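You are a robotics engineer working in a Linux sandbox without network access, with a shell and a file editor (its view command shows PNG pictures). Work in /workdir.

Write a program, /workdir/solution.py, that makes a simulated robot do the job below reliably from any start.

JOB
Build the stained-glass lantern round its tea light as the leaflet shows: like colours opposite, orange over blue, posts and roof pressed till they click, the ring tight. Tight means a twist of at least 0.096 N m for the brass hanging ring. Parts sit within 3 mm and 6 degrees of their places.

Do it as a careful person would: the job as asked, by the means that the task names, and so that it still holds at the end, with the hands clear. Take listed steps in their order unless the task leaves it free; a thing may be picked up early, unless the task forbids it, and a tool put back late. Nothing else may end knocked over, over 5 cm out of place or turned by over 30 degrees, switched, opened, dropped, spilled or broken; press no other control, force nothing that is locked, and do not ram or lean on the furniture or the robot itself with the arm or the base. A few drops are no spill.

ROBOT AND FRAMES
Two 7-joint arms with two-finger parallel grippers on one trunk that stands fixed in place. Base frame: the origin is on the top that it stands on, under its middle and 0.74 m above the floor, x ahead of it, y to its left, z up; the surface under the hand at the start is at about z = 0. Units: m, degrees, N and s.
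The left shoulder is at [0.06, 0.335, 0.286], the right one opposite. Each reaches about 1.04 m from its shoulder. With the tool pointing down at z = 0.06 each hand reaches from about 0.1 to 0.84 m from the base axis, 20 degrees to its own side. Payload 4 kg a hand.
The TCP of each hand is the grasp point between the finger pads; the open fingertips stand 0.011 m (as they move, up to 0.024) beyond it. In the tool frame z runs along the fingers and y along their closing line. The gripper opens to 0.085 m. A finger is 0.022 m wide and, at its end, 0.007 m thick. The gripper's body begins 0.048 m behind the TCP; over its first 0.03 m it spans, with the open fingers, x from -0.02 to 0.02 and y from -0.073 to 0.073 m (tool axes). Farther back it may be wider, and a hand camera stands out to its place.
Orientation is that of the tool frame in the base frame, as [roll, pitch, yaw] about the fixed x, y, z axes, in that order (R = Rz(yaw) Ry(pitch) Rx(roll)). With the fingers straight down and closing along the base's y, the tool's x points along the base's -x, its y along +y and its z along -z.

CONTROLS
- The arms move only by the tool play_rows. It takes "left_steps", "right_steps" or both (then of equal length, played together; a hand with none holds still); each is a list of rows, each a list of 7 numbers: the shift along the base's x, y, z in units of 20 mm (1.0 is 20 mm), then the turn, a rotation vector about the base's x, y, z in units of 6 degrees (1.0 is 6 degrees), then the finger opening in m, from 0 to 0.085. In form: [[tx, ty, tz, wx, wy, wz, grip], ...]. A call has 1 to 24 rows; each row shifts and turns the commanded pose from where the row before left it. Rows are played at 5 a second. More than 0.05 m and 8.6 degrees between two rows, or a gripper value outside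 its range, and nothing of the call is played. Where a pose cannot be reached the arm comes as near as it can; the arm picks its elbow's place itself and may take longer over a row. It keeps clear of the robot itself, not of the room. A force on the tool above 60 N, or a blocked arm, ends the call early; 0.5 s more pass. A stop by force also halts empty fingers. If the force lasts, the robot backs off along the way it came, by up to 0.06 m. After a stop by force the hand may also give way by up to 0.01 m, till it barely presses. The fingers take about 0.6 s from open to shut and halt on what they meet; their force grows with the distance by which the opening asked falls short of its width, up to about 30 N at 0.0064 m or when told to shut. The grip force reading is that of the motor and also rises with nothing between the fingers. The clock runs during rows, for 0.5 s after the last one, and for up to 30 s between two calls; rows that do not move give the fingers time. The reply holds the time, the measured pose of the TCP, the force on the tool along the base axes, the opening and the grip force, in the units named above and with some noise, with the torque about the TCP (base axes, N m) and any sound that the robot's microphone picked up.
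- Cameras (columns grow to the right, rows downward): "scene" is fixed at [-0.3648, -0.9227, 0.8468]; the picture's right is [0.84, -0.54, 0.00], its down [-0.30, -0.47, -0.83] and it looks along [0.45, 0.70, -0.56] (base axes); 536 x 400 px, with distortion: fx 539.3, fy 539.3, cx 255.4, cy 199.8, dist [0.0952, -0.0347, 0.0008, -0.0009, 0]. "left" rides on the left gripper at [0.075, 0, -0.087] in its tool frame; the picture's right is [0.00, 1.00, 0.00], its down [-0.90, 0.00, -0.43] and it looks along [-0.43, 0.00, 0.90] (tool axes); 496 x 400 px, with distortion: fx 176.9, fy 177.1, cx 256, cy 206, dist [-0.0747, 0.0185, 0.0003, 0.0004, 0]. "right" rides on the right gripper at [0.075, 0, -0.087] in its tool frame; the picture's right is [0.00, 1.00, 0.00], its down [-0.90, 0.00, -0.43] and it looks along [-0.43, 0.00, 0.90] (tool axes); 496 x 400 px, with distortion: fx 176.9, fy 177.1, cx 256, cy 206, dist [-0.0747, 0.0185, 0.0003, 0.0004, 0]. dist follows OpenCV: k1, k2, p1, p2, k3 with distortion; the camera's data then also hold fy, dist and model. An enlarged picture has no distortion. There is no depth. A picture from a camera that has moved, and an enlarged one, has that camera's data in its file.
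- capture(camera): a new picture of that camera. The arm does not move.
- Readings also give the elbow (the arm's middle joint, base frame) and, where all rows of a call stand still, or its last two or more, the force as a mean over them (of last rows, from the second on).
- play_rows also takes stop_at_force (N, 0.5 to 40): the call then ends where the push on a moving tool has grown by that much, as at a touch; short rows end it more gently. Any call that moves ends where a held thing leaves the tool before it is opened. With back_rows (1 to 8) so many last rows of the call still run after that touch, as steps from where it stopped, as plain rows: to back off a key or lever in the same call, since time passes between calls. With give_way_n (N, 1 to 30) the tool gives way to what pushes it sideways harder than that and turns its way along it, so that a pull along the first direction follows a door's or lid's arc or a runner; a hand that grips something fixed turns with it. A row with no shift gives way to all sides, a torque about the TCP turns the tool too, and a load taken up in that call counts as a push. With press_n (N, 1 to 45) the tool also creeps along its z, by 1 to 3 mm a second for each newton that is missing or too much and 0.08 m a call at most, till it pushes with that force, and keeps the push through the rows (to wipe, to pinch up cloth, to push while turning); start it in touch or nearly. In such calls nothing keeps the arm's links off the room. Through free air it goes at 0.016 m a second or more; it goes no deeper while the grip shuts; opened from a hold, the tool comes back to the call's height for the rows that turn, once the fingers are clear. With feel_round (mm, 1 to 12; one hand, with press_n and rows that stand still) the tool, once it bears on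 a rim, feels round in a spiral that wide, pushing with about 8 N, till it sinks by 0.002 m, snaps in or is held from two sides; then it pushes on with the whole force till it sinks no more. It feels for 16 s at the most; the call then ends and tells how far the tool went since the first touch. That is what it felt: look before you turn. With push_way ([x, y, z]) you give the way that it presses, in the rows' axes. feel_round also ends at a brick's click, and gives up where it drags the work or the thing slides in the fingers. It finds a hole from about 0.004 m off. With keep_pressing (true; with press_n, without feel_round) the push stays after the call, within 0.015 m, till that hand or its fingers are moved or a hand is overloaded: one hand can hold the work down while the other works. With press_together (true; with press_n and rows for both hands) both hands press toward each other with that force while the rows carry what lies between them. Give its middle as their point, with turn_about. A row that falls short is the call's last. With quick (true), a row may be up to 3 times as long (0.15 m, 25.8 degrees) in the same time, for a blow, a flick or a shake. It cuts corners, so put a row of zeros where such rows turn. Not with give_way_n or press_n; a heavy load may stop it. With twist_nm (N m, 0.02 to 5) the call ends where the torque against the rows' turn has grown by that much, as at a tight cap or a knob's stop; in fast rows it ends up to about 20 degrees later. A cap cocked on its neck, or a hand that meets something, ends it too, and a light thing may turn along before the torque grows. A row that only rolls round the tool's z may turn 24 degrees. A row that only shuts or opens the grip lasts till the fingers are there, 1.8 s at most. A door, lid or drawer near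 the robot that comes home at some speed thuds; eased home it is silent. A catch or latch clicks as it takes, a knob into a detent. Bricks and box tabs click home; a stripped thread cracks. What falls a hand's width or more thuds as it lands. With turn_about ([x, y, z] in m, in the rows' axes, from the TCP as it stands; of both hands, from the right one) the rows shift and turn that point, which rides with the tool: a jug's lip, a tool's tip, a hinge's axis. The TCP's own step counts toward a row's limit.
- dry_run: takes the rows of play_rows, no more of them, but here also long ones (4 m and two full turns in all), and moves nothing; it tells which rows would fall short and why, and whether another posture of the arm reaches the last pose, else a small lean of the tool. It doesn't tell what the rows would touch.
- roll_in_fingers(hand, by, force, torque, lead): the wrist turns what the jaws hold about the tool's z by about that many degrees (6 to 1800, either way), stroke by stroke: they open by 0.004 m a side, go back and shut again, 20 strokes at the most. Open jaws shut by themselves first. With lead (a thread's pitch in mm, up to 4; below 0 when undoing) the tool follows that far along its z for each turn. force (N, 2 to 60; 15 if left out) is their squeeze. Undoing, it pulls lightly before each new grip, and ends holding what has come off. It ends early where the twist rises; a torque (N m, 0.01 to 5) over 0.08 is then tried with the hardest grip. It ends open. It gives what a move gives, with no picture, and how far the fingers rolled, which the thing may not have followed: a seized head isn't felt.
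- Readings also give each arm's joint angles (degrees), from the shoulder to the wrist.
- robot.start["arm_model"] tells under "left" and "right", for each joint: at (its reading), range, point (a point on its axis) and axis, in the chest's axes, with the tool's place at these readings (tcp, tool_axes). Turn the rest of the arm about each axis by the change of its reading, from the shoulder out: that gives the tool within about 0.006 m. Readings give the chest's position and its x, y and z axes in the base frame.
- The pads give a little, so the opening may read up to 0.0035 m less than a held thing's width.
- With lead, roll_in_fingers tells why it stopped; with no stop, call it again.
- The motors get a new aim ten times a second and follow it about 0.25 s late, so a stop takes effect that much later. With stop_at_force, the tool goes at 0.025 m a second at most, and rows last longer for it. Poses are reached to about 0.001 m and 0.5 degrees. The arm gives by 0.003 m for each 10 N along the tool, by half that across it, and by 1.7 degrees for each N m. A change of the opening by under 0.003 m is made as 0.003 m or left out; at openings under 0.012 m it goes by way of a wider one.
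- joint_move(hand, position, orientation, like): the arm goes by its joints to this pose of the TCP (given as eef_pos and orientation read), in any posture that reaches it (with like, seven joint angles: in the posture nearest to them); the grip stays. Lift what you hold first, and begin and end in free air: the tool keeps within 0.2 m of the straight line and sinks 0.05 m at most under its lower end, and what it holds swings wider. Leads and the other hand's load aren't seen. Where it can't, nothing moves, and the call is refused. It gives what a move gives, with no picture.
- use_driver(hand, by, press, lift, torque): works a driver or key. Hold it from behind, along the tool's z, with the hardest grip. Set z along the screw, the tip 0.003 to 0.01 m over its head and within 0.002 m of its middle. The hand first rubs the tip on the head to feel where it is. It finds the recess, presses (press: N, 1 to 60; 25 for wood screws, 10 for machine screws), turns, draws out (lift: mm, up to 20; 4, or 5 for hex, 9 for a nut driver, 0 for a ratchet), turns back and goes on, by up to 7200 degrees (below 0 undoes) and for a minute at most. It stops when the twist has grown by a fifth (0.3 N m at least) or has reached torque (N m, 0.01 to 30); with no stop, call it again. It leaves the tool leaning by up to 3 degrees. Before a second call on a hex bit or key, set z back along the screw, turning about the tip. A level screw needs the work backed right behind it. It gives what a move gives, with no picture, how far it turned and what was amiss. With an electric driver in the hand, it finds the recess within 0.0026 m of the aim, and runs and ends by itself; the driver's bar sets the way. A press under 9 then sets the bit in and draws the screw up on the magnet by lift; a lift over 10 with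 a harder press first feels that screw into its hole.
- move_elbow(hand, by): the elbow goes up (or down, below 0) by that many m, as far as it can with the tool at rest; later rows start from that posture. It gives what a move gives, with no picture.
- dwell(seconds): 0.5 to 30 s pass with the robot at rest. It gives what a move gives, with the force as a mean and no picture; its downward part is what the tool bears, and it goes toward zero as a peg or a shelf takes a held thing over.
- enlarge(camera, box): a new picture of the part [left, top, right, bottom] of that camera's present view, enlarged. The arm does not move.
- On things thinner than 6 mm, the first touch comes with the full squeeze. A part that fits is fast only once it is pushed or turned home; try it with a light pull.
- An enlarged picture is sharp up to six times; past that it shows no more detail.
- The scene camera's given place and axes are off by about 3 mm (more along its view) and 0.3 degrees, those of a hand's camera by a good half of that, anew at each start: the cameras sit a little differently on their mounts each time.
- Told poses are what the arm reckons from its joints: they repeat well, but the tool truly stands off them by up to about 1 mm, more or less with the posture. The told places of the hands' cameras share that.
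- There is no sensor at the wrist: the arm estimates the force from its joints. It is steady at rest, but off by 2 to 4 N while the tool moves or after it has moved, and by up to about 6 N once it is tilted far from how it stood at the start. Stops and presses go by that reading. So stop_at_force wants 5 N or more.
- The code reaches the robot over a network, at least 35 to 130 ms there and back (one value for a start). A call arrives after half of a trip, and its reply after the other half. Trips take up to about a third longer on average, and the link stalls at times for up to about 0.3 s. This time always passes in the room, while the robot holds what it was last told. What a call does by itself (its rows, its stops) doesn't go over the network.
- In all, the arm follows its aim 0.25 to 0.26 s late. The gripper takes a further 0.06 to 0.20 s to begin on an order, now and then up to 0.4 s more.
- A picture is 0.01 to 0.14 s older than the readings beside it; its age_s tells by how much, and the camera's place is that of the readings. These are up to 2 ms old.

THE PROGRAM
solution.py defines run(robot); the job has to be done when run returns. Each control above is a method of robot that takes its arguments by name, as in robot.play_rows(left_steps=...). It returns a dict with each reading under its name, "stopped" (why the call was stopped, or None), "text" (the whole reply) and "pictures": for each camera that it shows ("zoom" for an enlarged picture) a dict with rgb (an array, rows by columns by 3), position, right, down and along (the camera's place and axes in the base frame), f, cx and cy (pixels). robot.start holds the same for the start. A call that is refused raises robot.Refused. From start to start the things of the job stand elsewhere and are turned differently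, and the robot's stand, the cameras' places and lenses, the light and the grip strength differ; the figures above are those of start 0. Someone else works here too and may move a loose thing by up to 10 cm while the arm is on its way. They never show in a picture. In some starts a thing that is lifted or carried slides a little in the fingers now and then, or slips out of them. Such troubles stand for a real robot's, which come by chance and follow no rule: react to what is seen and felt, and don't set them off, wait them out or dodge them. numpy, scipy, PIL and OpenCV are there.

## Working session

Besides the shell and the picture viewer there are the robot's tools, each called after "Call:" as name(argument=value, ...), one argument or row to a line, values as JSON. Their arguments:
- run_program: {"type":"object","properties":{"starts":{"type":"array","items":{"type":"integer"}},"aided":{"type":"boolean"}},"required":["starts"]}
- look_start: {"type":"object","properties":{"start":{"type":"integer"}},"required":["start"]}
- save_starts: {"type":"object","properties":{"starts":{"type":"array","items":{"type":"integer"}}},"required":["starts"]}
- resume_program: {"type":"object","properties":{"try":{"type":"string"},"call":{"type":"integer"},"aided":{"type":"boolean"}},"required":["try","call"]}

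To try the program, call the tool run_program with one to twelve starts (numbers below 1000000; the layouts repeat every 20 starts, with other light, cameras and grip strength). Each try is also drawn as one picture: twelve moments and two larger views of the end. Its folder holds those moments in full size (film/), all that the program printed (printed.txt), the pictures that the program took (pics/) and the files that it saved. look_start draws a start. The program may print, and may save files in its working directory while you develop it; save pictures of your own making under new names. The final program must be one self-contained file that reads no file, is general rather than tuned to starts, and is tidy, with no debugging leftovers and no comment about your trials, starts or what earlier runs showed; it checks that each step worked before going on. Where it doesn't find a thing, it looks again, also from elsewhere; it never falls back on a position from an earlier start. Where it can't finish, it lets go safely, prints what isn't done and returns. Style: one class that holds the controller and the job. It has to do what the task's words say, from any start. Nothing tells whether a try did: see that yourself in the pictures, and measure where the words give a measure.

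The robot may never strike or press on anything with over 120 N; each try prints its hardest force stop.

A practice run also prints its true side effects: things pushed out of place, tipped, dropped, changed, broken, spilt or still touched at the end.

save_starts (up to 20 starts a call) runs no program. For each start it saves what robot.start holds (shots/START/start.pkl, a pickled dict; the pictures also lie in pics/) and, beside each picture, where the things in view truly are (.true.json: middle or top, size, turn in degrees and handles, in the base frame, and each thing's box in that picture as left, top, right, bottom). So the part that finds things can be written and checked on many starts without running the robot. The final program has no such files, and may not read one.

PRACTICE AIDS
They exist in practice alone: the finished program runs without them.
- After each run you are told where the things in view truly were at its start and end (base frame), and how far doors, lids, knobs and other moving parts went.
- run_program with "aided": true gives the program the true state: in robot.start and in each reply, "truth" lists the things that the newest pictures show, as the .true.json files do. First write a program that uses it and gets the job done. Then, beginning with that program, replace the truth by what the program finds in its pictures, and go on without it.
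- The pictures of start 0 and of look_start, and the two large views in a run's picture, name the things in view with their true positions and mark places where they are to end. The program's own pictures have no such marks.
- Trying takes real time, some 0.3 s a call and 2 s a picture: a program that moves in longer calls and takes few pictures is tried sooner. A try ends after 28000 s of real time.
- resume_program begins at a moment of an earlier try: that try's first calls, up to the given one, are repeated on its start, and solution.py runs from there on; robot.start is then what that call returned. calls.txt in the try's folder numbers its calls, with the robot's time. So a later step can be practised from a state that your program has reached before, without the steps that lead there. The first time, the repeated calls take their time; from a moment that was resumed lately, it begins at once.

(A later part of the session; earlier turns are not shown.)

```bash
cd /workdir; sed -n 1,460p src/main.py
```

```text
"""Builds the stained-glass lantern round its tea light.

Lengths are in mm and angles in degrees. A pose is (origin, axes). A part's origin is the middle
of its foot, with x along the part and away from the hand's camera; the lantern's origin is the
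middle of its base's top.
"""
from collections import namedtuple
from contextlib import suppress
from itertools import combinations, product

import cv2
import numpy as np
from scipy.optimize import differential_evolution
from scipy.spatial.transform import Rotation

UP = np.array([0.0, 0.0, 1.0])
ALONG, ACROSS, HEIGHT, ROLL, TILT, YAW = range(6)


# ---------------------------------------------------------------- geometry

def spin(axis, degrees):
    return Rotation.from_euler(axis, degrees, degrees=True).as_matrix()


def upright(x, y, z, yaw=0.0):
    return np.array([x, y, z], float), spin('z', yaw)


def pointing_down(yaw, pitch):
    return spin('z', yaw) @ np.diag([-1.0, 1.0, -1.0]) @ spin('y', pitch)


def compose(outer, inner):
    return outer[0] + outer[1] @ inner[0], outer[1] @ inner[1]


def inverse(pose):
    return -pose[0] @ pose[1], pose[1].T


def moved(pose, change):
    """The pose shifted and turned in its own frame."""
    return compose(pose, (change[:3], Rotation.from_rotvec(np.radians(change[3:])).as_matrix()))


def difference(start, end):
    """The shift and the rotation vector that lead from one pose to the other."""
    return end[0] - start[0], np.degrees(Rotation.from_matrix(end[1] @ start[1].T).as_rotvec())


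def raised(pose, by):
    return pose[0] + by * UP, pose[1]


def backed(tool, by):
    """The tool's pose drawn back along its fingers."""
    return tool[0] - by * tool[1][:, 2], tool[1]


def turned(pose, degrees):
    return pose[0], spin('z', degrees) @ pose[1]


def at_height(pose, z):
    return raised(pose, z - pose[0][2])


def distance(a, b):
    return np.linalg.norm(a[0][:2] - b[0][:2])


def heading(pose):
    return np.degrees(np.arctan2(pose[1][1, 0], pose[1][0, 0]))


def unit(vector):
    return vector / (np.linalg.norm(vector) + 1e-9)


def wrap(degrees, period):
    return (degrees + period / 2) % period - period / 2


# ---------------------------------------------------------------- outlines: arrays of short straight pieces

def lines(*ends):
    pieces = []
    for a, b in np.array(ends, float):
        count = int(np.clip(np.linalg.norm(b - a) / 2, 3, 10))
        stops = a + np.linspace(0.12, 0.88, count + 1)[:, None] * (b - a)
        pieces += zip(stops[:-1], stops[1:])
    return np.array(pieces)


def oblong(length, width, z):
    corners = [(i * length / 2, j * width / 2, z) for i, j in ((1, 1), (-1, 1), (-1, -1), (1, -1))]
    return lines(*zip(corners, corners[1:] + corners[:1]))


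def arc(radius, z, start=0, end=360, count=36):
    angles = np.radians(np.linspace(start, end, count + 1))
    stops = np.stack([radius * np.cos(angles), radius * np.sin(angles), np.full_like(angles, z)], 1)
    return np.stack([stops[:-1], stops[1:]], 1)


def joined(*outlines):
    return np.concatenate(outlines)


def mirrored(edges):
    return joined(edges, edges * [1, -1, 1])


def repeated(edges, times):
    return joined(*(edges @ spin('z', 360 * i / times).T for i in range(times)))


def pane_ends(height):
    return lines(*(((x, -1.55, height), (x, 1.55, height)) for x in (-38, 38)))


def pane_edges(height):
    """The top of a pane, with its short ends counted twice."""
    return joined(*2 * [pane_ends(height)], mirrored(lines(((-38, 1.55, height), (38, 1.55, height)))))


def boxes(*blocks):
    """The edges of blocks given as (half sizes, middle), and for each piece the way out of its block."""
    pieces, outward = [], []
    for half, middle in blocks:
        for a, b in combinations(np.array(list(product((-1, 1), repeat=3))), 2):
            if (a != b).sum() == 1:
                count = int(np.ceil(np.linalg.norm((a - b) * half) / 10))
                stops = np.linspace(a, b, count + 1) * half + middle
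                pieces += zip(stops[:-1], stops[1:])
                outward += [(a + b) / 2] * count
    return np.array(pieces), np.array(outward)


def hoop(outer, inner, z):
    """The same for the rims of a flat hoop that stands along x."""
    circle = arc(1, 0, -50, 230, 14) @ spin('x', 90).T
    return joined(outer * circle, inner * circle) + (0, 0, z), joined(circle, -circle).mean(1)


# ---------------------------------------------------------------- pictures

def develop(picture, camera):
    """A picture with its camera and the maps that the searches work on."""
    rgb = picture['rgb'].astype(np.float32)
    log = np.log(cv2.GaussianBlur(rgb, (0, 0), 0.8) + 8)
    grey = rgb.mean(2)
    planes = np.dstack([grey, rgb[..., 0] - rgb[..., 1], rgb[..., 2] - rgb[..., 1]])
    planes = cv2.GaussianBlur(planes, (0, 0), 0.8)
    level = cv2.GaussianBlur(grey, (0, 0), 5) + 15
    gu, gv = (cv2.Sobel(planes, cv2.CV_32F, *way) / (8 * level[..., None]) for way in ((1, 0), (0, 1)))
    return {'camera': camera, 'f': picture['f'], 'centre': np.array([picture['cx'], picture['cy']]),
            'tint': np.dstack([log[..., 0] - log[..., 1], log[..., 2] - log[..., 1], log.mean(2)]),
            'planes': planes, 'slopes': np.dstack([(gu * gu).sum(2), (gu * gv).sum(2), (gv * gv).sum(2)])}


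def project(view, points):
    local = (points - view['camera'][0]) @ view['camera'][1]
    return view['centre'] + view['f'] * local[..., :2] / local[..., 2:]


def on_level(view, pixels, z):
    eye, axes = view['camera']
    rays = (pixels - view['centre']) / view['f'] @ axes.T[:2] + axes.T[2]
    return eye + rays * (z - eye[2]) / rays[..., 2:]


def sample(image, pixels):
    """The image at the nearest pixels; zero outside it."""
    u, v = np.rint(pixels[..., 0]).astype(int), np.rint(pixels[..., 1]).astype(int)
    inside = (u >= 0) & (u < image.shape[1]) & (v >= 0) & (v < image.shape[0])
    return image[v * inside, u * inside] * inside[..., None]


def support(view, pixels, normals):
    """From -1 to 1: how clearly the picture has an edge at these pixels that faces these ways."""
    s = sample(view['slopes'], pixels)
    nu, nv = normals[..., 0], normals[..., 1]
    across = np.maximum(s[..., 0] * nu * nu + 2 * s[..., 1] * nu * nv + s[..., 2] * nv * nv, 0)
    a, b = np.sqrt(across), np.sqrt(np.maximum(s[..., 0] + s[..., 2] - across, 0))
    return (a - b) / (a + b + 0.03)


def drawn(view, edges, pose):
    """Middles, normals and halves of an outline's pieces in the picture."""
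    ends = project(view, pose[0] + edges @ pose[1].T)
    halves = (ends[:, 1] - ends[:, 0]) / 2
    normals = halves[:, ::-1] * [1, -1] / (np.linalg.norm(halves, axis=1, keepdims=True) + 1e-9)
    return ends.mean(1), normals, halves


def rates(view, edges, pose, ways):
    """How the pieces move in the picture with each way in which the pose may change."""
    here = drawn(view, edges, pose)[0]
    return np.stack([(drawn(view, edges, moved(pose, np.eye(6)[w] * 1e-3))[0] - here) / 1e-3 for w in ways], -1)


def search(view, edges, pose, spans):
    """The pose within the spans at which the picture best supports the outline."""
    speed = dict(zip(spans, np.linalg.norm(rates(view, edges, pose, spans), axis=1).max(0)))
    grids = {w: np.linspace(-span, span, 2 * int(np.ceil(span * speed[w] / 1.6)) + 1) for w, span in spans.items()}
    slides = [w for w in spans if w < ROLL]
    shifts = np.stack(np.meshgrid(*(grids[w] for w in slides)), -1).reshape(-1, len(slides))
    remoteness = ((shifts / [spans[w] for w in slides]) ** 2).sum(1)
    turning = max(ROLL, *spans)
    best = (-np.inf, pose)
    for angle in grids.get(turning, [0.0]):
        trial = moved(pose, np.eye(6)[turning] * angle)
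        middles, normals, _ = drawn(view, edges, trial)
        pixels = middles + np.einsum('nkw,gw->gnk', rates(view, edges, trial, slides), shifts)
        score = support(view, pixels, normals).mean(1) - 0.02 * (remoteness + (angle / spans.get(turning, 1)) ** 2)
        if score.max() > best[0]:
            best = (score.max(), moved(trial, shifts[score.argmax()] @ np.eye(6)[slides]))
    return best[1]


def settle(view, edges, pose, spans):
    """Draws the outline onto the picture's edges to a fraction of a pixel; gives the pose and its support."""
    steps = np.arange(-3.5, 3.6, 0.5)
    done = np.zeros(len(spans))
    stiffness = np.diag([(0.5 / span) ** 2 for span in spans.values()])
    for width in (2.0, 1.5, 1.2, 1.2):
        middles, normals, halves = drawn(view, edges, pose)
        grid = middles[:, None] + steps[:, None] * normals[:, None]
        profile = sum(cv2.remap(view['planes'], (grid + t * halves[:, None]).astype(np.float32), None,
                                cv2.INTER_LINEAR, borderMode=cv2.BORDER_REPLICATE) for t in (-0.7, 0, 0.7))
        slope = np.linalg.norm(profile[:, 2:] - profile[:, :-2], axis=2)
        peak = np.clip((slope * np.exp(-(steps[1:-1] / width) ** 2 / 4)).argmax(1), 1, slope.shape[1] - 2)
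        a, b, c = (slope[np.arange(len(peak)), peak + i] for i in (-1, 0, 1))
        miss = steps[1:-1][peak] + 0.5 * np.clip((c - a) / np.maximum(2 * (2 * b - a - c), 1e-6), -2, 2)
        trust = np.maximum(support(view, middles + miss[:, None] * normals, normals), 0) ** 2
        gain = np.einsum('nkw,nk->nw', rates(view, edges, pose, spans), normals)
        step = np.zeros(len(spans))
        for _ in range(4):
            weight = trust / (1 + ((miss - gain @ step) / (0.5 * width)) ** 2)
            step = np.linalg.solve(gain.T @ (gain * weight[:, None]) + stiffness,
                                   gain.T @ (weight * miss) - stiffness @ done)
        done += step
        pose = moved(pose, step @ np.eye(6)[list(spans)])
    return pose, support(view, *drawn(view, edges, pose)[:2]).mean()


def fit(view, edges, pose, spans):
    return settle(view, edges, search(view, edges, pose, spans), spans)


def coloured(view, colour):
    """Where the picture has this colour; its tints count from that of the wood."""
    red, blue, light = np.moveaxis(view['tint'], 2, 0)
    return {'wood': (abs(red - 0.04) < 0.14) & (abs(blue) < 0.13),
            'copper': (red > 0.17) & (blue < -0.03) & (blue > -1.3 * red),
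            'yellow': (blue < -0.25) & (blue < -1.2 * red) & (red > -0.05),
            'red': (red > 0.05) & (red + 0.7 * np.maximum(blue, 0) > 0.42) & (blue > -0.3 * red),
            'green': (red < -0.35) & (blue < 0.1),
            'blue': (blue > 0.45) & (blue - red > 0.8),
            'white': (light > 0.15) & (blue - red > 0.15),
            'grey': (light < -0.35) & (blue > 0.05) & (0.15 < blue - red) & (blue - red < 0.8)}[colour]


def share(view, colour, edges, pose):
    """How much of the outline lies on this colour."""
    return sample(coloured(view, colour)[..., None], drawn(view, edges, pose)[0]).mean()


def masked(view, colour, hidden):
    """One where the picture has this colour, but not over the hull of the hidden points."""
    mask = coloured(view, colour).astype(np.uint8)
    if hidden is not None:
        cv2.fillConvexPoly(mask, cv2.convexHull(project(view, hidden).astype(np.int32)), 0)
    return cv2.morphologyEx(mask, cv2.MORPH_CLOSE, np.ones((3, 3)))


def patches(view, mask):
    """The rims of those patches of the mask that lie on wood."""
    wood = coloured(view, 'wood')
    for rim in cv2.findContours(mask, cv2.RETR_EXTERNAL, cv2.CHAIN_APPROX_NONE)[0]:
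        if len(rim) > 25:
            around = cv2.drawContours(np.zeros_like(mask), [rim], 0, 1, 16) > mask
            if wood[around].mean() > 0.3:
                yield rim[:, 0]


def likeness(views, body, places, axes, gap):
    """For many poses of a body: how far its silhouettes have edges, with its colour inside them and not outside."""
    pieces, outward = body
    points = joined(pieces[:, 0], pieces[:, 1], pieces.mean(1) - gap * outward, pieces.mean(1) + gap * outward)
    points = places[:, None] + points @ axes.transpose(0, 2, 1)
    total = 0
    for view in views:
        a, b, inner, outer = np.split(project(view, points), 4, 1)
        length = np.linalg.norm(b - a, axis=2) + 1e-9
        facing = np.sign(np.einsum('ni,nij->nj', view['camera'][0] - places, axes))
        on_silhouette = facing @ np.trunc(outward).T == 0
        score = (support(view, (a + b) / 2, (b - a)[..., ::-1] * [1, -1] / length[..., None])
                 + (sample(view['mask'], inner) - 0.6 * sample(view['mask'], outer))[..., 0])
        total = total + np.average(score, 1, length * on_silhouette + 1e-9)
    return total / len(views)


def blurred(view, by):
    """The view with its edges and its mask spread out by about so many mm."""
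    sigma = by * view['f'] / view['camera'][0][2]
    return {**view, 'slopes': cv2.GaussianBlur(view['slopes'], (0, 0), sigma),
            'mask': cv2.GaussianBlur(view['mask'].astype(np.float32), (0, 0), sigma)[..., None]}


def match(views, body, seeds, chance):
    """The pose of a body's middle that suits the masked views best, however it lies, and its likeness.

    Random poses at the seeds climb by ever smaller steps while the worst of them drop out."""
    half = np.abs(body[0]).max((0, 1))
    reach = np.sqrt(half @ half - half ** 2)

    def varied(places, axes, changes):
        return places + changes[:, :3] * [1, 1, 2], axes @ Rotation.from_rotvec(changes[:, 3:] / reach).as_matrix()

    places, axes = seeds, Rotation.from_quat(chance.normal(size=(len(seeds), 4))).as_matrix()
    for count, step in ((300, 2.5), (120, 1.8), (40, 1.2), (15, 0.7)):
        soft = [blurred(view, step) for view in views]
        scores = likeness(soft, body, places, axes, 1 + step)
        best = np.argsort(-scores)[:count]
        places, axes, scores = places[best], axes[best], scores[best]
        for _ in range(50):
            new_places, new_axes = varied(places, axes, chance.normal(0, step, (len(places), 6)))
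            new_scores = likeness(soft, body, new_places, new_axes, 1 + step)
            won = new_scores > scores
            places[won], axes[won], scores[won] = new_places[won], new_axes[won], new_scores[won]
    place, axes = places[scores.argmax()], axes[scores.argmax()]
    soft = [blurred(view, 0.4) for view in views]
    polish = differential_evolution(lambda changes: -likeness(soft, body, *varied(place, axes, changes.T), 1.2),
                                    [(-4, 4)] * 6, x0=np.zeros(6), maxiter=60, tol=0, seed=0, polish=False,
                                    updating='deferred', vectorized=True)
    place, axes = varied(place, axes, polish.x[None])
    return (place[0], axes[0]), -polish.fun


# ---------------------------------------------------------------- the kit

PITCH = 42
BASE_HEIGHT = 14
POST_TOP = 104
ROOF_SEAT = 98.4
NUT_HEIGHT = 12
CORNERS = [(PITCH, PITCH), (PITCH, -PITCH), (-PITCH, PITCH), (-PITCH, -PITCH)]

SOCKET = oblong(8.9, 8.9, 0)
CROSS = repeated(mirrored(lines(((7.9, 2.17, 0), (7.9, 7.9, 0)), ((7.9, 2.17, 0), (3.3, 2.17, 0)),
                                ((3.3, 0, 0), (3.3, 2.17, 0)))), 4)
BASE_EDGES = joined(oblong(106, 106, 0), *(SOCKET + (x, y, 0) for x, y in CORNERS))
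POST_TOPS = joined(*(CROSS + (x, y, POST_TOP) for x, y in CORNERS))
NEAR_POST_TOPS = POST_TOPS[POST_TOPS[:, 0, 0] < 0]
POST_EDGES = joined(CROSS + (0, 0, 112), mirrored(lines(
    ((-7.9, 7.9, 8), (-7.9, 7.9, 112)), ((-7.9, 2.17, 8), (-7.9, 2.17, 112)), ((-7.9, 2.17, 8), (-7.9, 7.9, 8)))))
BAR_EDGES = repeated(mirrored(lines(((0, 3.52, 10), (32, 3.52, 10)), ((32.9, 1.47, 6), (38.3, 1.47, 6)),
                                    *2 * [((38.3, 0, 6), (38.3, 1.47, 6)), ((32.9, 2.1, 10), (32.9, 3.4, 10))])), 2)
ROOF_EDGES = joined(oblong(112, 112, 7.7), arc(12.9, 53.7, count=30), arc(3.2, 62, count=12))
LOOP_EDGES = mirrored(arc(12.5, 2.05, 10, 190, 14) @ spin('x', 90).T + (0, 0, 26.5))
RING_EDGES = joined(LOOP_EDGES, mirrored(joined(arc(10.4, NUT_HEIGHT, 25, 160, 10), arc(10.4, 0, 115, 160, 4))))
PAD_OPENING = 30
PAD_EDGES = mirrored(lines(((-6, 14.9, 23.6), (7, 14.9, 23.6)), ((11, 21.6, 21), (11, 21.6, -11)),
                           ((10.2, 15.4, 22.1), (10.2, 21.3, 22.1)), ((11, 16.6, 19), (11, 16.6, -12)),
                           ((11, 16.4, -13.15), (11, 21.4, -13.15))))

POST_BODY = boxes(((7.9, 7.9, 52), (0, 0, 4)), ((4, 4, 4), (0, 0, -52)))
BAR_BODY = boxes(((32.9, 3.6, 5), 0), *(((2.6, 1.5, 1), (x, 0, 0)) for x in (-35.5, 35.5)))
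RING_BODY = tuple(map(joined, boxes(((10.4, 3.5, 6), (0, 0, -14.5))), hoop(14.5, 10.5, 6)))

# colour, length, width, level: its patch seen from above, and how high over its foot that lies;
# period: the turn after which it looks the same; rest: its foot above the board; top: its height;
# tips: where the fingertips take it (along, up); pitch: the hand's lean; opening, held: the gap before and on it;
# entry, seat: its foot above the base as it enters its place and as it comes to rest there;
# body: its shape round its middle, for parts that don't stay upright when they fall.
Part = namedtuple('Part', 'name colour length width level period rest top edges tips pitch opening held '
                          'entry seat body', defaults=[None])
BASE = Part('base', 'copper', (95, 130), (95, 125), 0, 90, BASE_HEIGHT, 0, BASE_EDGES, (45, 0), 18, 30, 0, 0, 0)
TEA_LIGHT = Part('tea light', 'white', (28, 44), (28, 44), 15, 0, 0, 16, arc(17.35, 15), (0, 7), 0, 55, 38, 5, 0)
POST = Part('post', 'copper', (12, 170), (12, 50), 112, 90, 2, 112, POST_EDGES, (-5, 70), 18, 32, 16,
            0, -7, POST_BODY)
BLUE = Part('blue pane', 'blue', (65, 100), (2, 42), 38, 180, 0, 60, pane_edges(60), (-5, 30), 10.5, 16, 3,
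            104, 0, boxes(((38, 1.5, 30), 0)))
GREEN = BLUE._replace(name='green pane', colour='green')
BAR = Part('glazing bar', 'grey', (55, 88), (3, 18), 6, 180, 8, 10, BAR_EDGES, (-4, -1.5), 20.5, 18, 7.3,
           100, 56, BAR_BODY)
RED = Part('red pane', 'red', (62, 100), (2, 30), 26, 180, 0, 40, pane_edges(40), (-5.5, 15), 20, 16, 3,
           104, 62, boxes(((38, 1.5, 20), 0)))
ORANGE = RED._replace(name='orange pane', colour='yellow')
PANES = BLUE, GREEN, RED, ORANGE
RACKED = *PANES, BAR
ROOF = Part('roof', 'copper', (100, 140), (95, 130), 8, 90, 0, 62, ROOF_EDGES, (0, 38), 0, 45, 26, 104, 99.5)
RING = Part('ring', 'yellow', (20, 45), (16, 32), 14, 180, 0, 41, RING_EDGES, (0, 5), 0, 45, 21,
            160.3, 158.7, RING_BODY)

# The leaflet's steps: each part with its place on the base and whether it lies across the base's x.
FAR_AND_NEAR = [(PITCH, 0, True), (-PITCH, 0, True)]
LEFT_AND_RIGHT = [(0, -PITCH, False), (0, PITCH, False)]
STEPS = [(part, *place) for part, places in (
    (TEA_LIGHT, [(0, 0, False)]), (POST, [(x, y, False) for x, y in CORNERS]),
    (BLUE, FAR_AND_NEAR), (GREEN, LEFT_AND_RIGHT), (BAR, FAR_AND_NEAR + LEFT_AND_RIGHT),
    (ORANGE, FAR_AND_NEAR), (RED, LEFT_AND_RIGHT), (ROOF, [(0, 0, False)]), (RING, [(0, 0, True)])) for place in places]

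HOVER = 22
NUDGES = [(0, 0), (0.7, 0), (-0.7, 0), (0, 0.7), (0, -0.7)]
CLEAR = 0.3
END_SPANS = {ALONG: 4, HEIGHT: 8}
THREAD_PITCH = 1.0
RING_STEP = 45
RING_LEAD = 25


def screwed(pose, degrees):
    """The pose turned clockwise and lowered as the ring's thread would lower it."""
    return raised(turned(pose, -degrees), -THREAD_PITCH * degrees / 360)


# ---------------------------------------------------------------- the hands

SIDES = {'left': 1, 'right': -1}
FINGERTIPS = 24
WRIST = 310
SHOULDER = np.array([60, 335, 286])
HAND_HULL = boxes(((20, 73, 15), (0, 0, -63)), ((40, 40, 70), (0, 0, -150)), ((20, 25, 15), (75, 0, -90)))[0][:, 0]
VIEWPOINTS = [(330, 220, 400), (270, 150, 420), (300, 330, 420), (350, 110, 440)]
HANDOVER = np.array([330.0, 0, 220])
PARKING = np.array([360.0, 320, 310])

# middle: the point between the pads; proper: whether the other hand can then take the part as from its rack.
Grasp = namedtuple('Grasp', 'cost hand middle axes width proper')


def within_reach(pose):
    return 30 < pose[0][0] < 450 and abs(pose[0][1]) < 530


def distinct(spots, apart):
    """Of spots given as (cost, pose): the poses within reach, the cheapest first, none of them twice."""
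    poses = [pose for _, pose in sorted(spots, key=lambda spot: spot[0]) if within_reach(pose)]
    return [pose for i, pose in enumerate(poses) if all(distance(pose, other) > apart for other in poses[:i])]


def finger_reach(opening):
    """How far the fingertips stand beyond the TCP."""
    return FINGERTIPS - 56.9 + np.sqrt(57.2 ** 2 - (opening / 2 - 5.8) ** 2)


def wrist_turn(hand, axes):
    """How far a hand with these axes is turned anticlockwise from the middle of its wrist's range."""
    return wrap(heading((0, axes)) + 180 - 100 * SIDES[hand], 360)


def grip_on(part, rise=0):
    """The tool's pose in the frame of a part that it holds as planned, or so far over that."""
    axes = pointing_down(0, part.pitch)
    return np.array([part.tips[0], 0, part.tips[1] + rise]) - FINGERTIPS * axes[:, 2], axes
```

```bash
cd /workdir; sed -n 460,900p src/main.py
```

```text
def wrong_glass(view, part, pose):
    """Whether the pane with this pose is of another colour than the one wanted."""
    shares = {pane.colour: share(view, pane.colour, part.edges * [0.9, 0, 1], pose) for pane in PANES}
    return part in PANES and shares[part.colour] < max(shares.values())


def headroom(part):
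    """How far over its grip the hand stands while it has a close look at a part."""
    return 70 if part is BASE else part.top - part.tips[1] + 15


def depth(part):
    """How far a part can slide down between the fingers before it falls."""
    return NUT_HEIGHT - part.tips[1] if part is RING else part.top - part.tips[1]


def hover(part):
    """How high over other things a part is carried, so that it clears them however far it has slid."""
    return max(HOVER, depth(part) + 3)


def side_height(part):
    """How high over its foot a part is taken from the side."""
    return 25 if part is POST else part.top / 2


def keeps_clear(side, place, axes):
    """Whether a hand that comes at this place along its fingers keeps off the other, parked one and the trunk."""
    way = (place - np.outer((150, 300, 420), axes[:, 2]))[:, :2] * [1, side]
    return (np.linalg.norm(way - PARKING[:2] * [1, -1], axis=1).min() > 150
            and (way[-1, 0] > 100 or way[-1, 1] > 170))


def grasps(part, pose):
    """Ways to take a fallen part, whose middle has this pose, between the jaws."""
    middle, frame = pose
    half = np.abs(part.body[0]).max((0, 1))
    on_its_side = part is not BAR or abs(frame[2, 2]) < 0.97
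    if np.median(half) < 10:
        length = frame[:, half.argmax()]
        up = unit(UP - length[2] * length)
        frame = np.array([np.cross(up, length), up, length] if part is POST else [length, up, np.cross(length, up)]).T
    for axis, flip in product(np.flatnonzero((half < 40) & (abs(frame[2]) < 0.72)), (1, -1)):
        closing = flip * frame[:, axis]
        down = unit(closing[2] * closing - UP)
        plumb = np.array([np.cross(closing, down), closing, down]).T
        square = np.degrees(np.arctan(frame[:, 1] @ plumb[:, 0] / (frame[:, 1] @ down))) if axis != 1 else 0
        offsets = [np.zeros(3)] + [side * 0.55 * half[i] * np.eye(3)[i]
                                   for i in range(3) if i != axis and half[i] > 15 for side in (1, -1)]
        rolls = (0, -15, 15) if half[axis] < 10 else (0,)
        for offset, lean, roll in product(offsets, (square, *range(-45, 46, 15)), rolls):
            axes = plumb @ spin('y', lean) @ spin('x', roll)
            inward = frame.T @ axes[:, 2]
            if axes[2, 2] > -0.68 or abs(inward) @ half + inward @ offset > 50:
                continue
            proper = (axis == 0 and lean == square and not roll and (part in RACKED or axes[:, 0] @ frame[:, 2] > 0)
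                      and abs(offset[2] + part.top / 2 - side_height(part)) < 2 and on_its_side)
            cost = (np.degrees(np.arccos(-axes[2, 2])) / 30 + abs(closing[2]) * 3 + abs(lean - square) / 40
                    + abs(roll) / 15 + np.linalg.norm(offset) / 40 - (frame @ offset)[2] / 12 - 1.5 * proper
                    - (part is BAR and axis == 0))
            place = middle + frame @ offset
            for hand, side in SIDES.items():
                stretch = np.linalg.norm(place - (WRIST + 12) * axes[:, 2] - SHOULDER * [1, side, 1])
                turn = abs(wrist_turn(hand, axes))
                if 262 < stretch < 680 and turn < 145 and keeps_clear(side, place, axes):
                    yield Grasp(cost + max(stretch - 520, 0) / 100 + turn / 400, hand, place, axes,
                                2 * half[axis], proper)


def kinship(grasp, other):
    """1 if two grasps put the fingers in nearly the same places, less if they only close the same way."""
    agreement = abs(np.diag(grasp.axes.T @ other.axes))
    return 1 if np.linalg.norm(grasp.middle - other.middle) < 8 and agreement.sum() > 2.8 else 0.3 * agreement[1]


class HeldUp(RuntimeError):
    pass


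class LanternBuilder:
    def __init__(self, robot):
        self.robot = robot
        self.reading = robot.start
        self.aim = {hand: self.tool(hand) for hand in SIDES}
        self.grip = {hand: PAD_OPENING for hand in SIDES}
        self.lens = {hand: robot.start['pictures'][hand] for hand in SIDES}
        self.mount = {}
        for hand, lens in self.lens.items():
            camera = 1000 * np.array(lens['position']), np.array([lens[k] for k in ('right', 'down', 'along')]).T
            self.mount[hand] = compose(inverse(self.tool(hand)), camera)
        self.hand = None
        self.part = self.hold = self.clarity = self.ends = None
        self.lantern = None
        self.board = 15.0
        self.ceiling = POST_TOP + 55.0
        self.surveys, self.spots, self.wood = [], {}, {}
        self.chance = np.random.default_rng(0)
        self.clicks = self.catches = 0
        self.done = 0

    # ------------------------------------------------------------ readings and moves

    def call(self, control, **arguments):
        """Calls a control, keeps its readings and counts the catches that snap in or pop out."""
        reply = getattr(self.robot, control)(**arguments)
        heard = str(reply.get('heard'))
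        self.clicks += heard.count('snap') - heard.count('pop')
        self.reading = {**self.reading, **reply}
        return reply

    def tool(self, hand=None):
        hand = hand or self.hand
        return 1000 * np.array(self.reading[hand + '_eef_pos']), spin('xyz', self.reading[hand + '_orientation'])

    def load(self):
        """Where the held part is."""
        return compose(self.tool(), inverse(self.hold))

    def gap(self):
        return 1000 * self.reading[self.hand + '_opening']

    def holding(self):
        return self.grip[self.hand] == 0 and self.gap() > 1.5

    def lost(self):
        """Whether the part that should be in the hand is not."""
        return bool(self.part) and abs(self.gap() - self.part.held) > 2.0

    def rows_to(self, goal, step, turn):
        shift, twist = difference(self.aim[self.hand], goal)
        count = int(max(1, np.ceil(np.linalg.norm(shift) / step), np.ceil(np.linalg.norm(twist) / turn)))
        self.aim[self.hand] = goal
        return [[*map(float, shift / count / 20), *map(float, twist / count / 6), self.grip[self.hand] / 1000]] * count

    def move(self, *goals, step=40.0, turn=8.0, trim=0.6, **options):
        """Takes the tool through the poses; False if it was stopped. It stays put once it has lost its part.

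        The share `trim` of what it then misses is made up in the next move: for free air only."""
        if self.lost():
            return False
        way = unit(goals[-1][0] - self.aim[self.hand][0])
        rows = [row for goal in goals for row in self.rows_to(goal, step, turn)]
        for first in range(0, len(rows), 24):
            if self.call('play_rows', **{self.hand + '_steps': rows[first:first + 24]}, **options)['stopped']:
                on_the_way = goals[-1][0] + (self.tool()[0] - goals[-1][0]) @ way * way, goals[-1][1]
                self.aim[self.hand] = on_the_way if 'stop_at_force' in options else self.tool()
                return False
        shift, twist = difference(goals[-1], self.tool())
        if trim and np.linalg.norm(shift) > 3:
            trim = 1.0
        self.aim[self.hand] = (goals[-1][0] + trim * shift,
                               Rotation.from_rotvec(np.radians(trim * twist)).as_matrix() @ goals[-1][1])
        return True

    def set_grip(self, opening):
        self.grip[self.hand] = opening
        self.move(self.aim[self.hand], trim=0)

    def fly(self, goal):
        """Goes up, across above the kit and down again; False if it didn't get there."""
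        start = self.aim[self.hand]
        below = self.hold[0][2] + hover(self.part) - HOVER if self.part else FINGERTIPS
        level = max(goal[0][2], self.ceiling + below)
        turn = wrist_turn(self.hand, goal[1]) - wrist_turn(self.hand, start[1])
        way = [at_height(start, level)] * 2 * int(start[0][2] < level - 10)
        way += [turned(at_height(start, level), turn / 2)] * int(abs(turn) > 150) + [at_height(goal, level)] * 2
        way = way * int(distance(start, goal) > 15) + [goal] * 2
        return self.move(*way) and np.linalg.norm(self.tool()[0] - goal[0]) < 10

    def wound_up(self):
        """Whether the upper arm has tipped over backwards, a posture that soon runs into the joints' ends."""
        return self.reading[self.hand + '_joint angles'][1] < 0

    def park(self):
        """Takes the hand aside, and there brings a wound-up arm back to its first posture."""
        hand = self.hand
        aside = PARKING * [1, SIDES[hand], 1], pointing_down(0, 0)
        if (not self.fly(aside) or self.wound_up()) and not self.lost():
            with suppress(self.robot.Refused):
                self.call('move_elbow', hand=hand, by=0.2)
                self.call('joint_move', hand=hand, position=(aside[0] / 1000).tolist(),
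                          orientation=Rotation.from_matrix(aside[1]).as_euler('xyz', degrees=True).tolist(),
                          like=self.robot.start[hand + '_joint angles'])
                self.aim[hand] = self.tool()

    def travel(self, goal):
        """Flies to the goal, by way of the parking place if the arm's posture is a poor one."""
        if self.fly(goal) and (self.holding() or not self.wound_up()):
            return
        self.park()
        if not self.fly(goal) and not self.lost():
            raise HeldUp(f'the {self.hand} hand was held up on its way')

    def use(self, hand):
        """Makes this the working hand, with the other one out of its way."""
        if self.hand not in (hand, None):
            self.park()
        self.hand = hand

    def press(self, limit):
        """Pushes straight down, harder and harder, till a catch is heard or the limit is reached, and eases off."""
        clicks = self.clicks
        for _ in range(14):
            self.move(raised(self.aim[self.hand], -1.3), trim=0)
            if self.clicks != clicks or self.reading[self.hand + '_wrist_force'][2] > limit:
                break
        self.ease_off()

    def ease_off(self):
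        self.move(at_height(self.aim[self.hand], self.tool()[0][2]), trim=0)

    def prod(self, spot, limit):
        """Presses on a spot with the shut fingertips; gives the height at which they came to rest."""
        self.grip[self.hand] = 0
        touch = spot[0] + FINGERTIPS * UP, pointing_down(heading(spot), 0)
        self.travel(raised(touch, 8))
        self.move(raised(touch, -3), step=2, trim=0, stop_at_force=8)
        self.press(limit)
        height = self.aim[self.hand][0][2] - FINGERTIPS
        self.move(raised(touch, 10), trim=0)
        return height

    # ------------------------------------------------------------ seeing

    def picture(self, box):
        """An enlarged picture. A hand's first one is of the whole bench, so its middling tint is the wood's."""
        picture = self.call('enlarge', camera=self.hand, box=[int(edge) for edge in box])['pictures']['zoom']
        view = develop(picture, compose(self.tool(), self.mount[self.hand]))
        if self.hand not in self.wood:
            self.wood[self.hand] = np.median(view['tint'][:len(view['tint']) * 2 // 3], (0, 1))
        return {**view, 'tint': view['tint'] - self.wood[self.hand]}

    def close_up(self, edges, pose, slack):
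        """A picture of where an outline should be, with some room round it."""
        lens = self.lens[self.hand]
        size = np.array(lens['rgb'].shape[1::-1])
        whole = {'camera': compose(self.tool(), self.mount[self.hand]), 'f': lens['f'],
                 'centre': np.array([lens['cx'], lens['cy']])}
        pixels = joined(*(drawn(whole, edges + (i * slack, i * slack, 0), pose)[0] for i in (-1, 1)))
        low, high = np.clip([pixels.min(0), pixels.max(0)], 0, size)
        half = (size - 1) / 2 * np.clip(((high - low) / size).max(), 1 / 6, 1)
        middle = np.clip((low + high) / 2, half, size - 1 - half)
        return self.picture([*(middle - half), *(middle + half)])

    def measure(self, edges, pose, spans):
        """Takes a close picture of where an outline should be and fits it; None if it isn't there."""
        found, clarity = fit(self.close_up(edges, pose, spans[ACROSS] + 6), edges, pose, spans)
        return found if clarity > CLEAR else None

    def camera_at(self, place, axes):
        return place - axes @ self.mount[self.hand][0], axes

    def shift_camera(self, by):
        self.mount[self.hand] = self.mount[self.hand][0] + by, self.mount[self.hand][1]

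    def calibrate(self):
        """Corrects the camera's place on its mount by where it sees the finger pads."""
        for _ in range(3):
            seen = self.measure(PAD_EDGES, self.tool(), {ALONG: 4, ACROSS: 4, HEIGHT: 6})
            if seen:
                self.shift_camera(-compose(inverse(self.tool()), seen)[0])
                return
            self.travel(raised(self.aim[self.hand], 30))
        raise RuntimeError(f'the {self.hand} camera does not show the fingers')

    def feel_base(self, guess):
        """Measures the base and touches it; the height felt settles how far the camera is from the pads."""
        base = self.inspect(BASE, guess)
        if not base:
            raise RuntimeError(f'the {self.hand} camera does not show the base')
        to_pads = PAD_EDGES.mean((0, 1)) - self.mount[self.hand][0]
        way = self.tool()[1] @ to_pads
        error = (self.prod(compose(base, upright(38, 0, 0)), 8) - base[0][2]) / way[2]
        self.shift_camera(error * to_pads)
        return base[0] + error * way, base[1]

    def both_hands(self):
        """Makes each hand the working one in turn."""
        for hand in sorted(SIDES, key=lambda name: name != self.hand):
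            self.use(hand)
            yield hand

    def survey(self, x, y, z):
        """Each hand takes a picture of its half of the bench."""
        first = not self.surveys
        self.surveys = []
        self.spots = {part.name: self.spots[part.name] for part in RACKED if part.name in self.spots}
        for hand in self.both_hands():
            self.grip[hand] = PAD_OPENING
            self.travel(self.camera_at(np.array([x, y * SIDES[hand], z], float), pointing_down(0, 25)))
            lens = self.lens[hand]
            self.surveys.append(self.picture(np.tile([lens['cx'], lens['cy']], 2)
                                             + lens['f'] * np.array([-0.85, -0.82, 0.85, 0.54])))
            if first:
                self.calibrate()

    def lantern_hull(self):
        if not self.lantern:
            return None
        top = POST_TOP + 5 if self.catches else 0
        box = [(1.4 * x, 1.4 * y, z) for x, y in CORNERS for z in (-BASE_HEIGHT, top)]
        return self.lantern[0] + box @ self.lantern[1].T

    def blobs(self, part, z):
        """The rims, laid on this level, of the survey's patches in the part's colour, each with its view."""
        for view in self.surveys:
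            for rim in patches(view, masked(view, part.colour, self.lantern_hull())):
                yield view, on_level(view, rim, z)[:, :2].astype(np.float32)

    def likely_spots(self, part):
        """Rough poses of what looks like this part in the survey, the least slanted sights first."""
        foot = self.board + part.rest
        spots = []
        for view, rim in self.blobs(part, foot + part.level):
            middle, sides, angle = cv2.minAreaRect(rim)
            if not (part.length[0] < max(sides) < part.length[1] and part.width[0] < min(sides) < part.width[1]):
                continue
            poses = [upright(*middle, foot, angle + 90 * (sides[1] > sides[0]))]
            if part is POST:
                poses = [upright(*point, foot, heading(self.lantern)) for point in rim[::12]
                         if np.linalg.norm(point - self.lantern[0][:2]) > 95]
            if part.colour == 'copper':
                fits = [fit(view, part.edges, pose, {ALONG: 9, ACROSS: 9}) for pose in poses]
                poses = [pose for pose, clarity in fits if clarity > CLEAR]
            spots += [(distance(pose, view['camera']), pose) for pose in poses]
        return distinct(spots, 25)

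    def inspect(self, part, pose, clear=CLEAR):
        """Brings the hand down over a part in two stages and measures it at each; None if it isn't there."""
        self.grip[self.hand] = part.opening
        easy = 20 * SIDES[self.hand]
        slim = np.abs(part.edges[..., :2]).max() < 15
        for slack, turn in ((12, part.period / 2 if slim else 6), (4, 8 if slim else 2)):
            yaw = easy + wrap(heading(pose) - easy, part.period) if part.period else 0
            pose = compose(pose, upright(0, 0, 0, yaw - heading(pose)))
            low = compose(pose, grip_on(part, headroom(part)))
            if slack > 4:
                self.travel(compose(pose, grip_on(part, max(self.ceiling - pose[0][2] - part.tips[1],
                                                            headroom(part) + 10))))
            elif not self.move(low, low, step=5, stop_at_force=12):
                return None
            spans = {ALONG: slack, ACROSS: slack, HEIGHT: slack / 2 * (part is BASE), YAW: turn * bool(part.period)}
            view = self.close_up(part.edges, pose, slack + 6)
            pose, clarity = fit(view, part.edges, pose, {way: span for way, span in spans.items() if span})
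            if clarity < clear or wrong_glass(view, part, pose):
                return None
        return pose

    def use_nearer(self, pose):
        self.use('left' if pose[0][1] > (self.lantern[0][1] if self.lantern else 0) else 'right')

    def find(self, part):
        """Leaves a hand just over such a part and gives its pose; None if the survey shows none that stands."""
        if part.name not in self.spots:
            self.spots[part.name] = self.likely_spots(part)
        while self.spots[part.name]:
            spot = self.spots[part.name].pop(0)
            self.use_nearer(spot)
            pose = self.inspect(part, spot)
            if pose:
                return pose
        return None

    def fallen_spots(self, part):
        """Where the survey shows patches that may be such a part, however it lies; those of the best size first."""
        level = self.board + 15
        face = 4 * np.sort(np.abs(part.body[0]).max((0, 1)))[1:].prod()
        spots = [(abs(np.log(cv2.contourArea(rim) / face + 1e-3)), upright(*cv2.minAreaRect(rim)[0], level))
                 for _, rim in self.blobs(part, level)]
        return distinct([spot for spot in spots if spot[0] < 2.4], 50)[:3]

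    def find_fallen(self, part, spot):
        """The pose of the middle of such a part near the spot, from three close views; None if there is none."""
        self.use_nearer(spot)
        self.grip[self.hand] = 85
        views, seeds = [], []
        for ahead, aside in ((10, 75), (70, 0), (10, -75)):
            place = np.array([np.clip(spot[0][0] + ahead, 190 + ahead, 340), spot[0][1] + aside, self.board + 265])
            self.travel(self.camera_at(place, pointing_down(0, 10)))
            view = self.close_up(oblong(170, 200, 0), spot, 0)
            views.append({**view, 'mask': masked(view, part.colour, self.lantern_hull())})
            pixels = np.argwhere(views[-1]['mask'])[:, ::-1]
            pixels = pixels[np.linalg.norm(on_level(view, pixels, spot[0][2]) - spot[0], axis=1) < 75]
            if len(pixels):
                heights = self.chance.uniform(self.board - 15, self.board + 55, (5000, 1))
                seeds.append(on_level(view, self.chance.choice(pixels, 5000), heights))
        if not seeds:
            return None
        pose, score = match(views, part.body, joined(*seeds), self.chance)
        return pose if score > (1.15 if part is POST else 0.9) else None

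    def clear_spot(self):
        """The plainest stretch of wood in the survey that is apart from the lantern and the other hand."""
        places = np.array([(x, y * SIDES[self.hand], self.board) for x in range(290, 351, 6)
                           for y in range(-160, 241, 10)])
        places = places[np.linalg.norm(places - self.lantern[0], axis=1) > 175]
        disc = joined(*(arc(radius, 0)[:, 0] for radius in range(8, 57, 4)))
        plain = [coloured(view, 'wood') & (view['slopes'][..., ::2].sum(2) < 0.025 ** 2) for view in self.surveys]
        shares = [sample(mask[..., None], project(view, places[:, None] + disc)).mean((1, 2))
                  for view, mask in zip(self.surveys, plain)]
        return places[(np.max(shares, 0) - abs(places[:, 1]) / 1e4).argmax()]

    def check_hold(self):
        """Measures where the part sits between the fingers, at the height that it is thought to have."""
        part, load = self.part, self.load()
        view = self.close_up(part.edges, load, 9)
        seen, self.clarity = fit(view, part.edges, load, {ALONG: 4, ACROSS: 1.5})
        if self.clarity > CLEAR:
            self.hold = compose(inverse(seen), self.tool())
        if part in PANES:
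            self.ends = compose(inverse(self.tool()), settle(view, pane_ends(part.top), self.load(), END_SPANS)[0])

    def pane_unmoved(self):
        """Whether both ends of the held pane are seen where they were when it was gripped.

        The camera sees the pane edge-on, so it can tell that it has slid but not how it now lies."""
        ends, before = pane_ends(self.part.top), compose(self.tool(), self.ends)
        view = self.close_up(self.part.edges, self.load(), 9)
        clarity = support(view, *drawn(view, ends, before)[:2]).reshape(2, -1).mean(1).min()
        shift = np.linalg.norm(settle(view, ends, before, END_SPANS)[0][0] - before[0])
        return clarity > 0.07 and shift < 0.6 and share(view, self.part.colour, ends * [0.96, 0.4, 1], before) > 0.8

    def check_slide(self):
        """Whether it is known how the part sits in the fingers; allows for a slide or swivel that can be measured."""
        part, load = self.part, self.load()
        if part in PANES:
            return self.pane_unmoved()
        view = self.close_up(part.edges, load, 12)
        seen, clarity = fit(view, part.edges, load, {ACROSS: 1.5})
        swivel = {YAW: 20} if part in (ROOF, RING) else {}
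        slides = [fit(view, part.edges, raised(load, -by), {ACROSS: 1.5, HEIGHT: 6, **swivel})
                  for by in np.arange(5, depth(part), 10)]
        slid, slid_clarity = max(slides, key=lambda found: found[1])
        shift, twist = difference(load, slid)
        if (shift[2] < -1.2 or abs(twist[2]) > 1.5) and slid_clarity > clarity + 0.06:
            seen, clarity = slid, slid_clarity
            if part is BAR:
                seen, clarity = settle(view, part.edges, slid, {ALONG: 2, ACROSS: 1.5, HEIGHT: 4, TILT: 8})
        if clarity > CLEAR:
```

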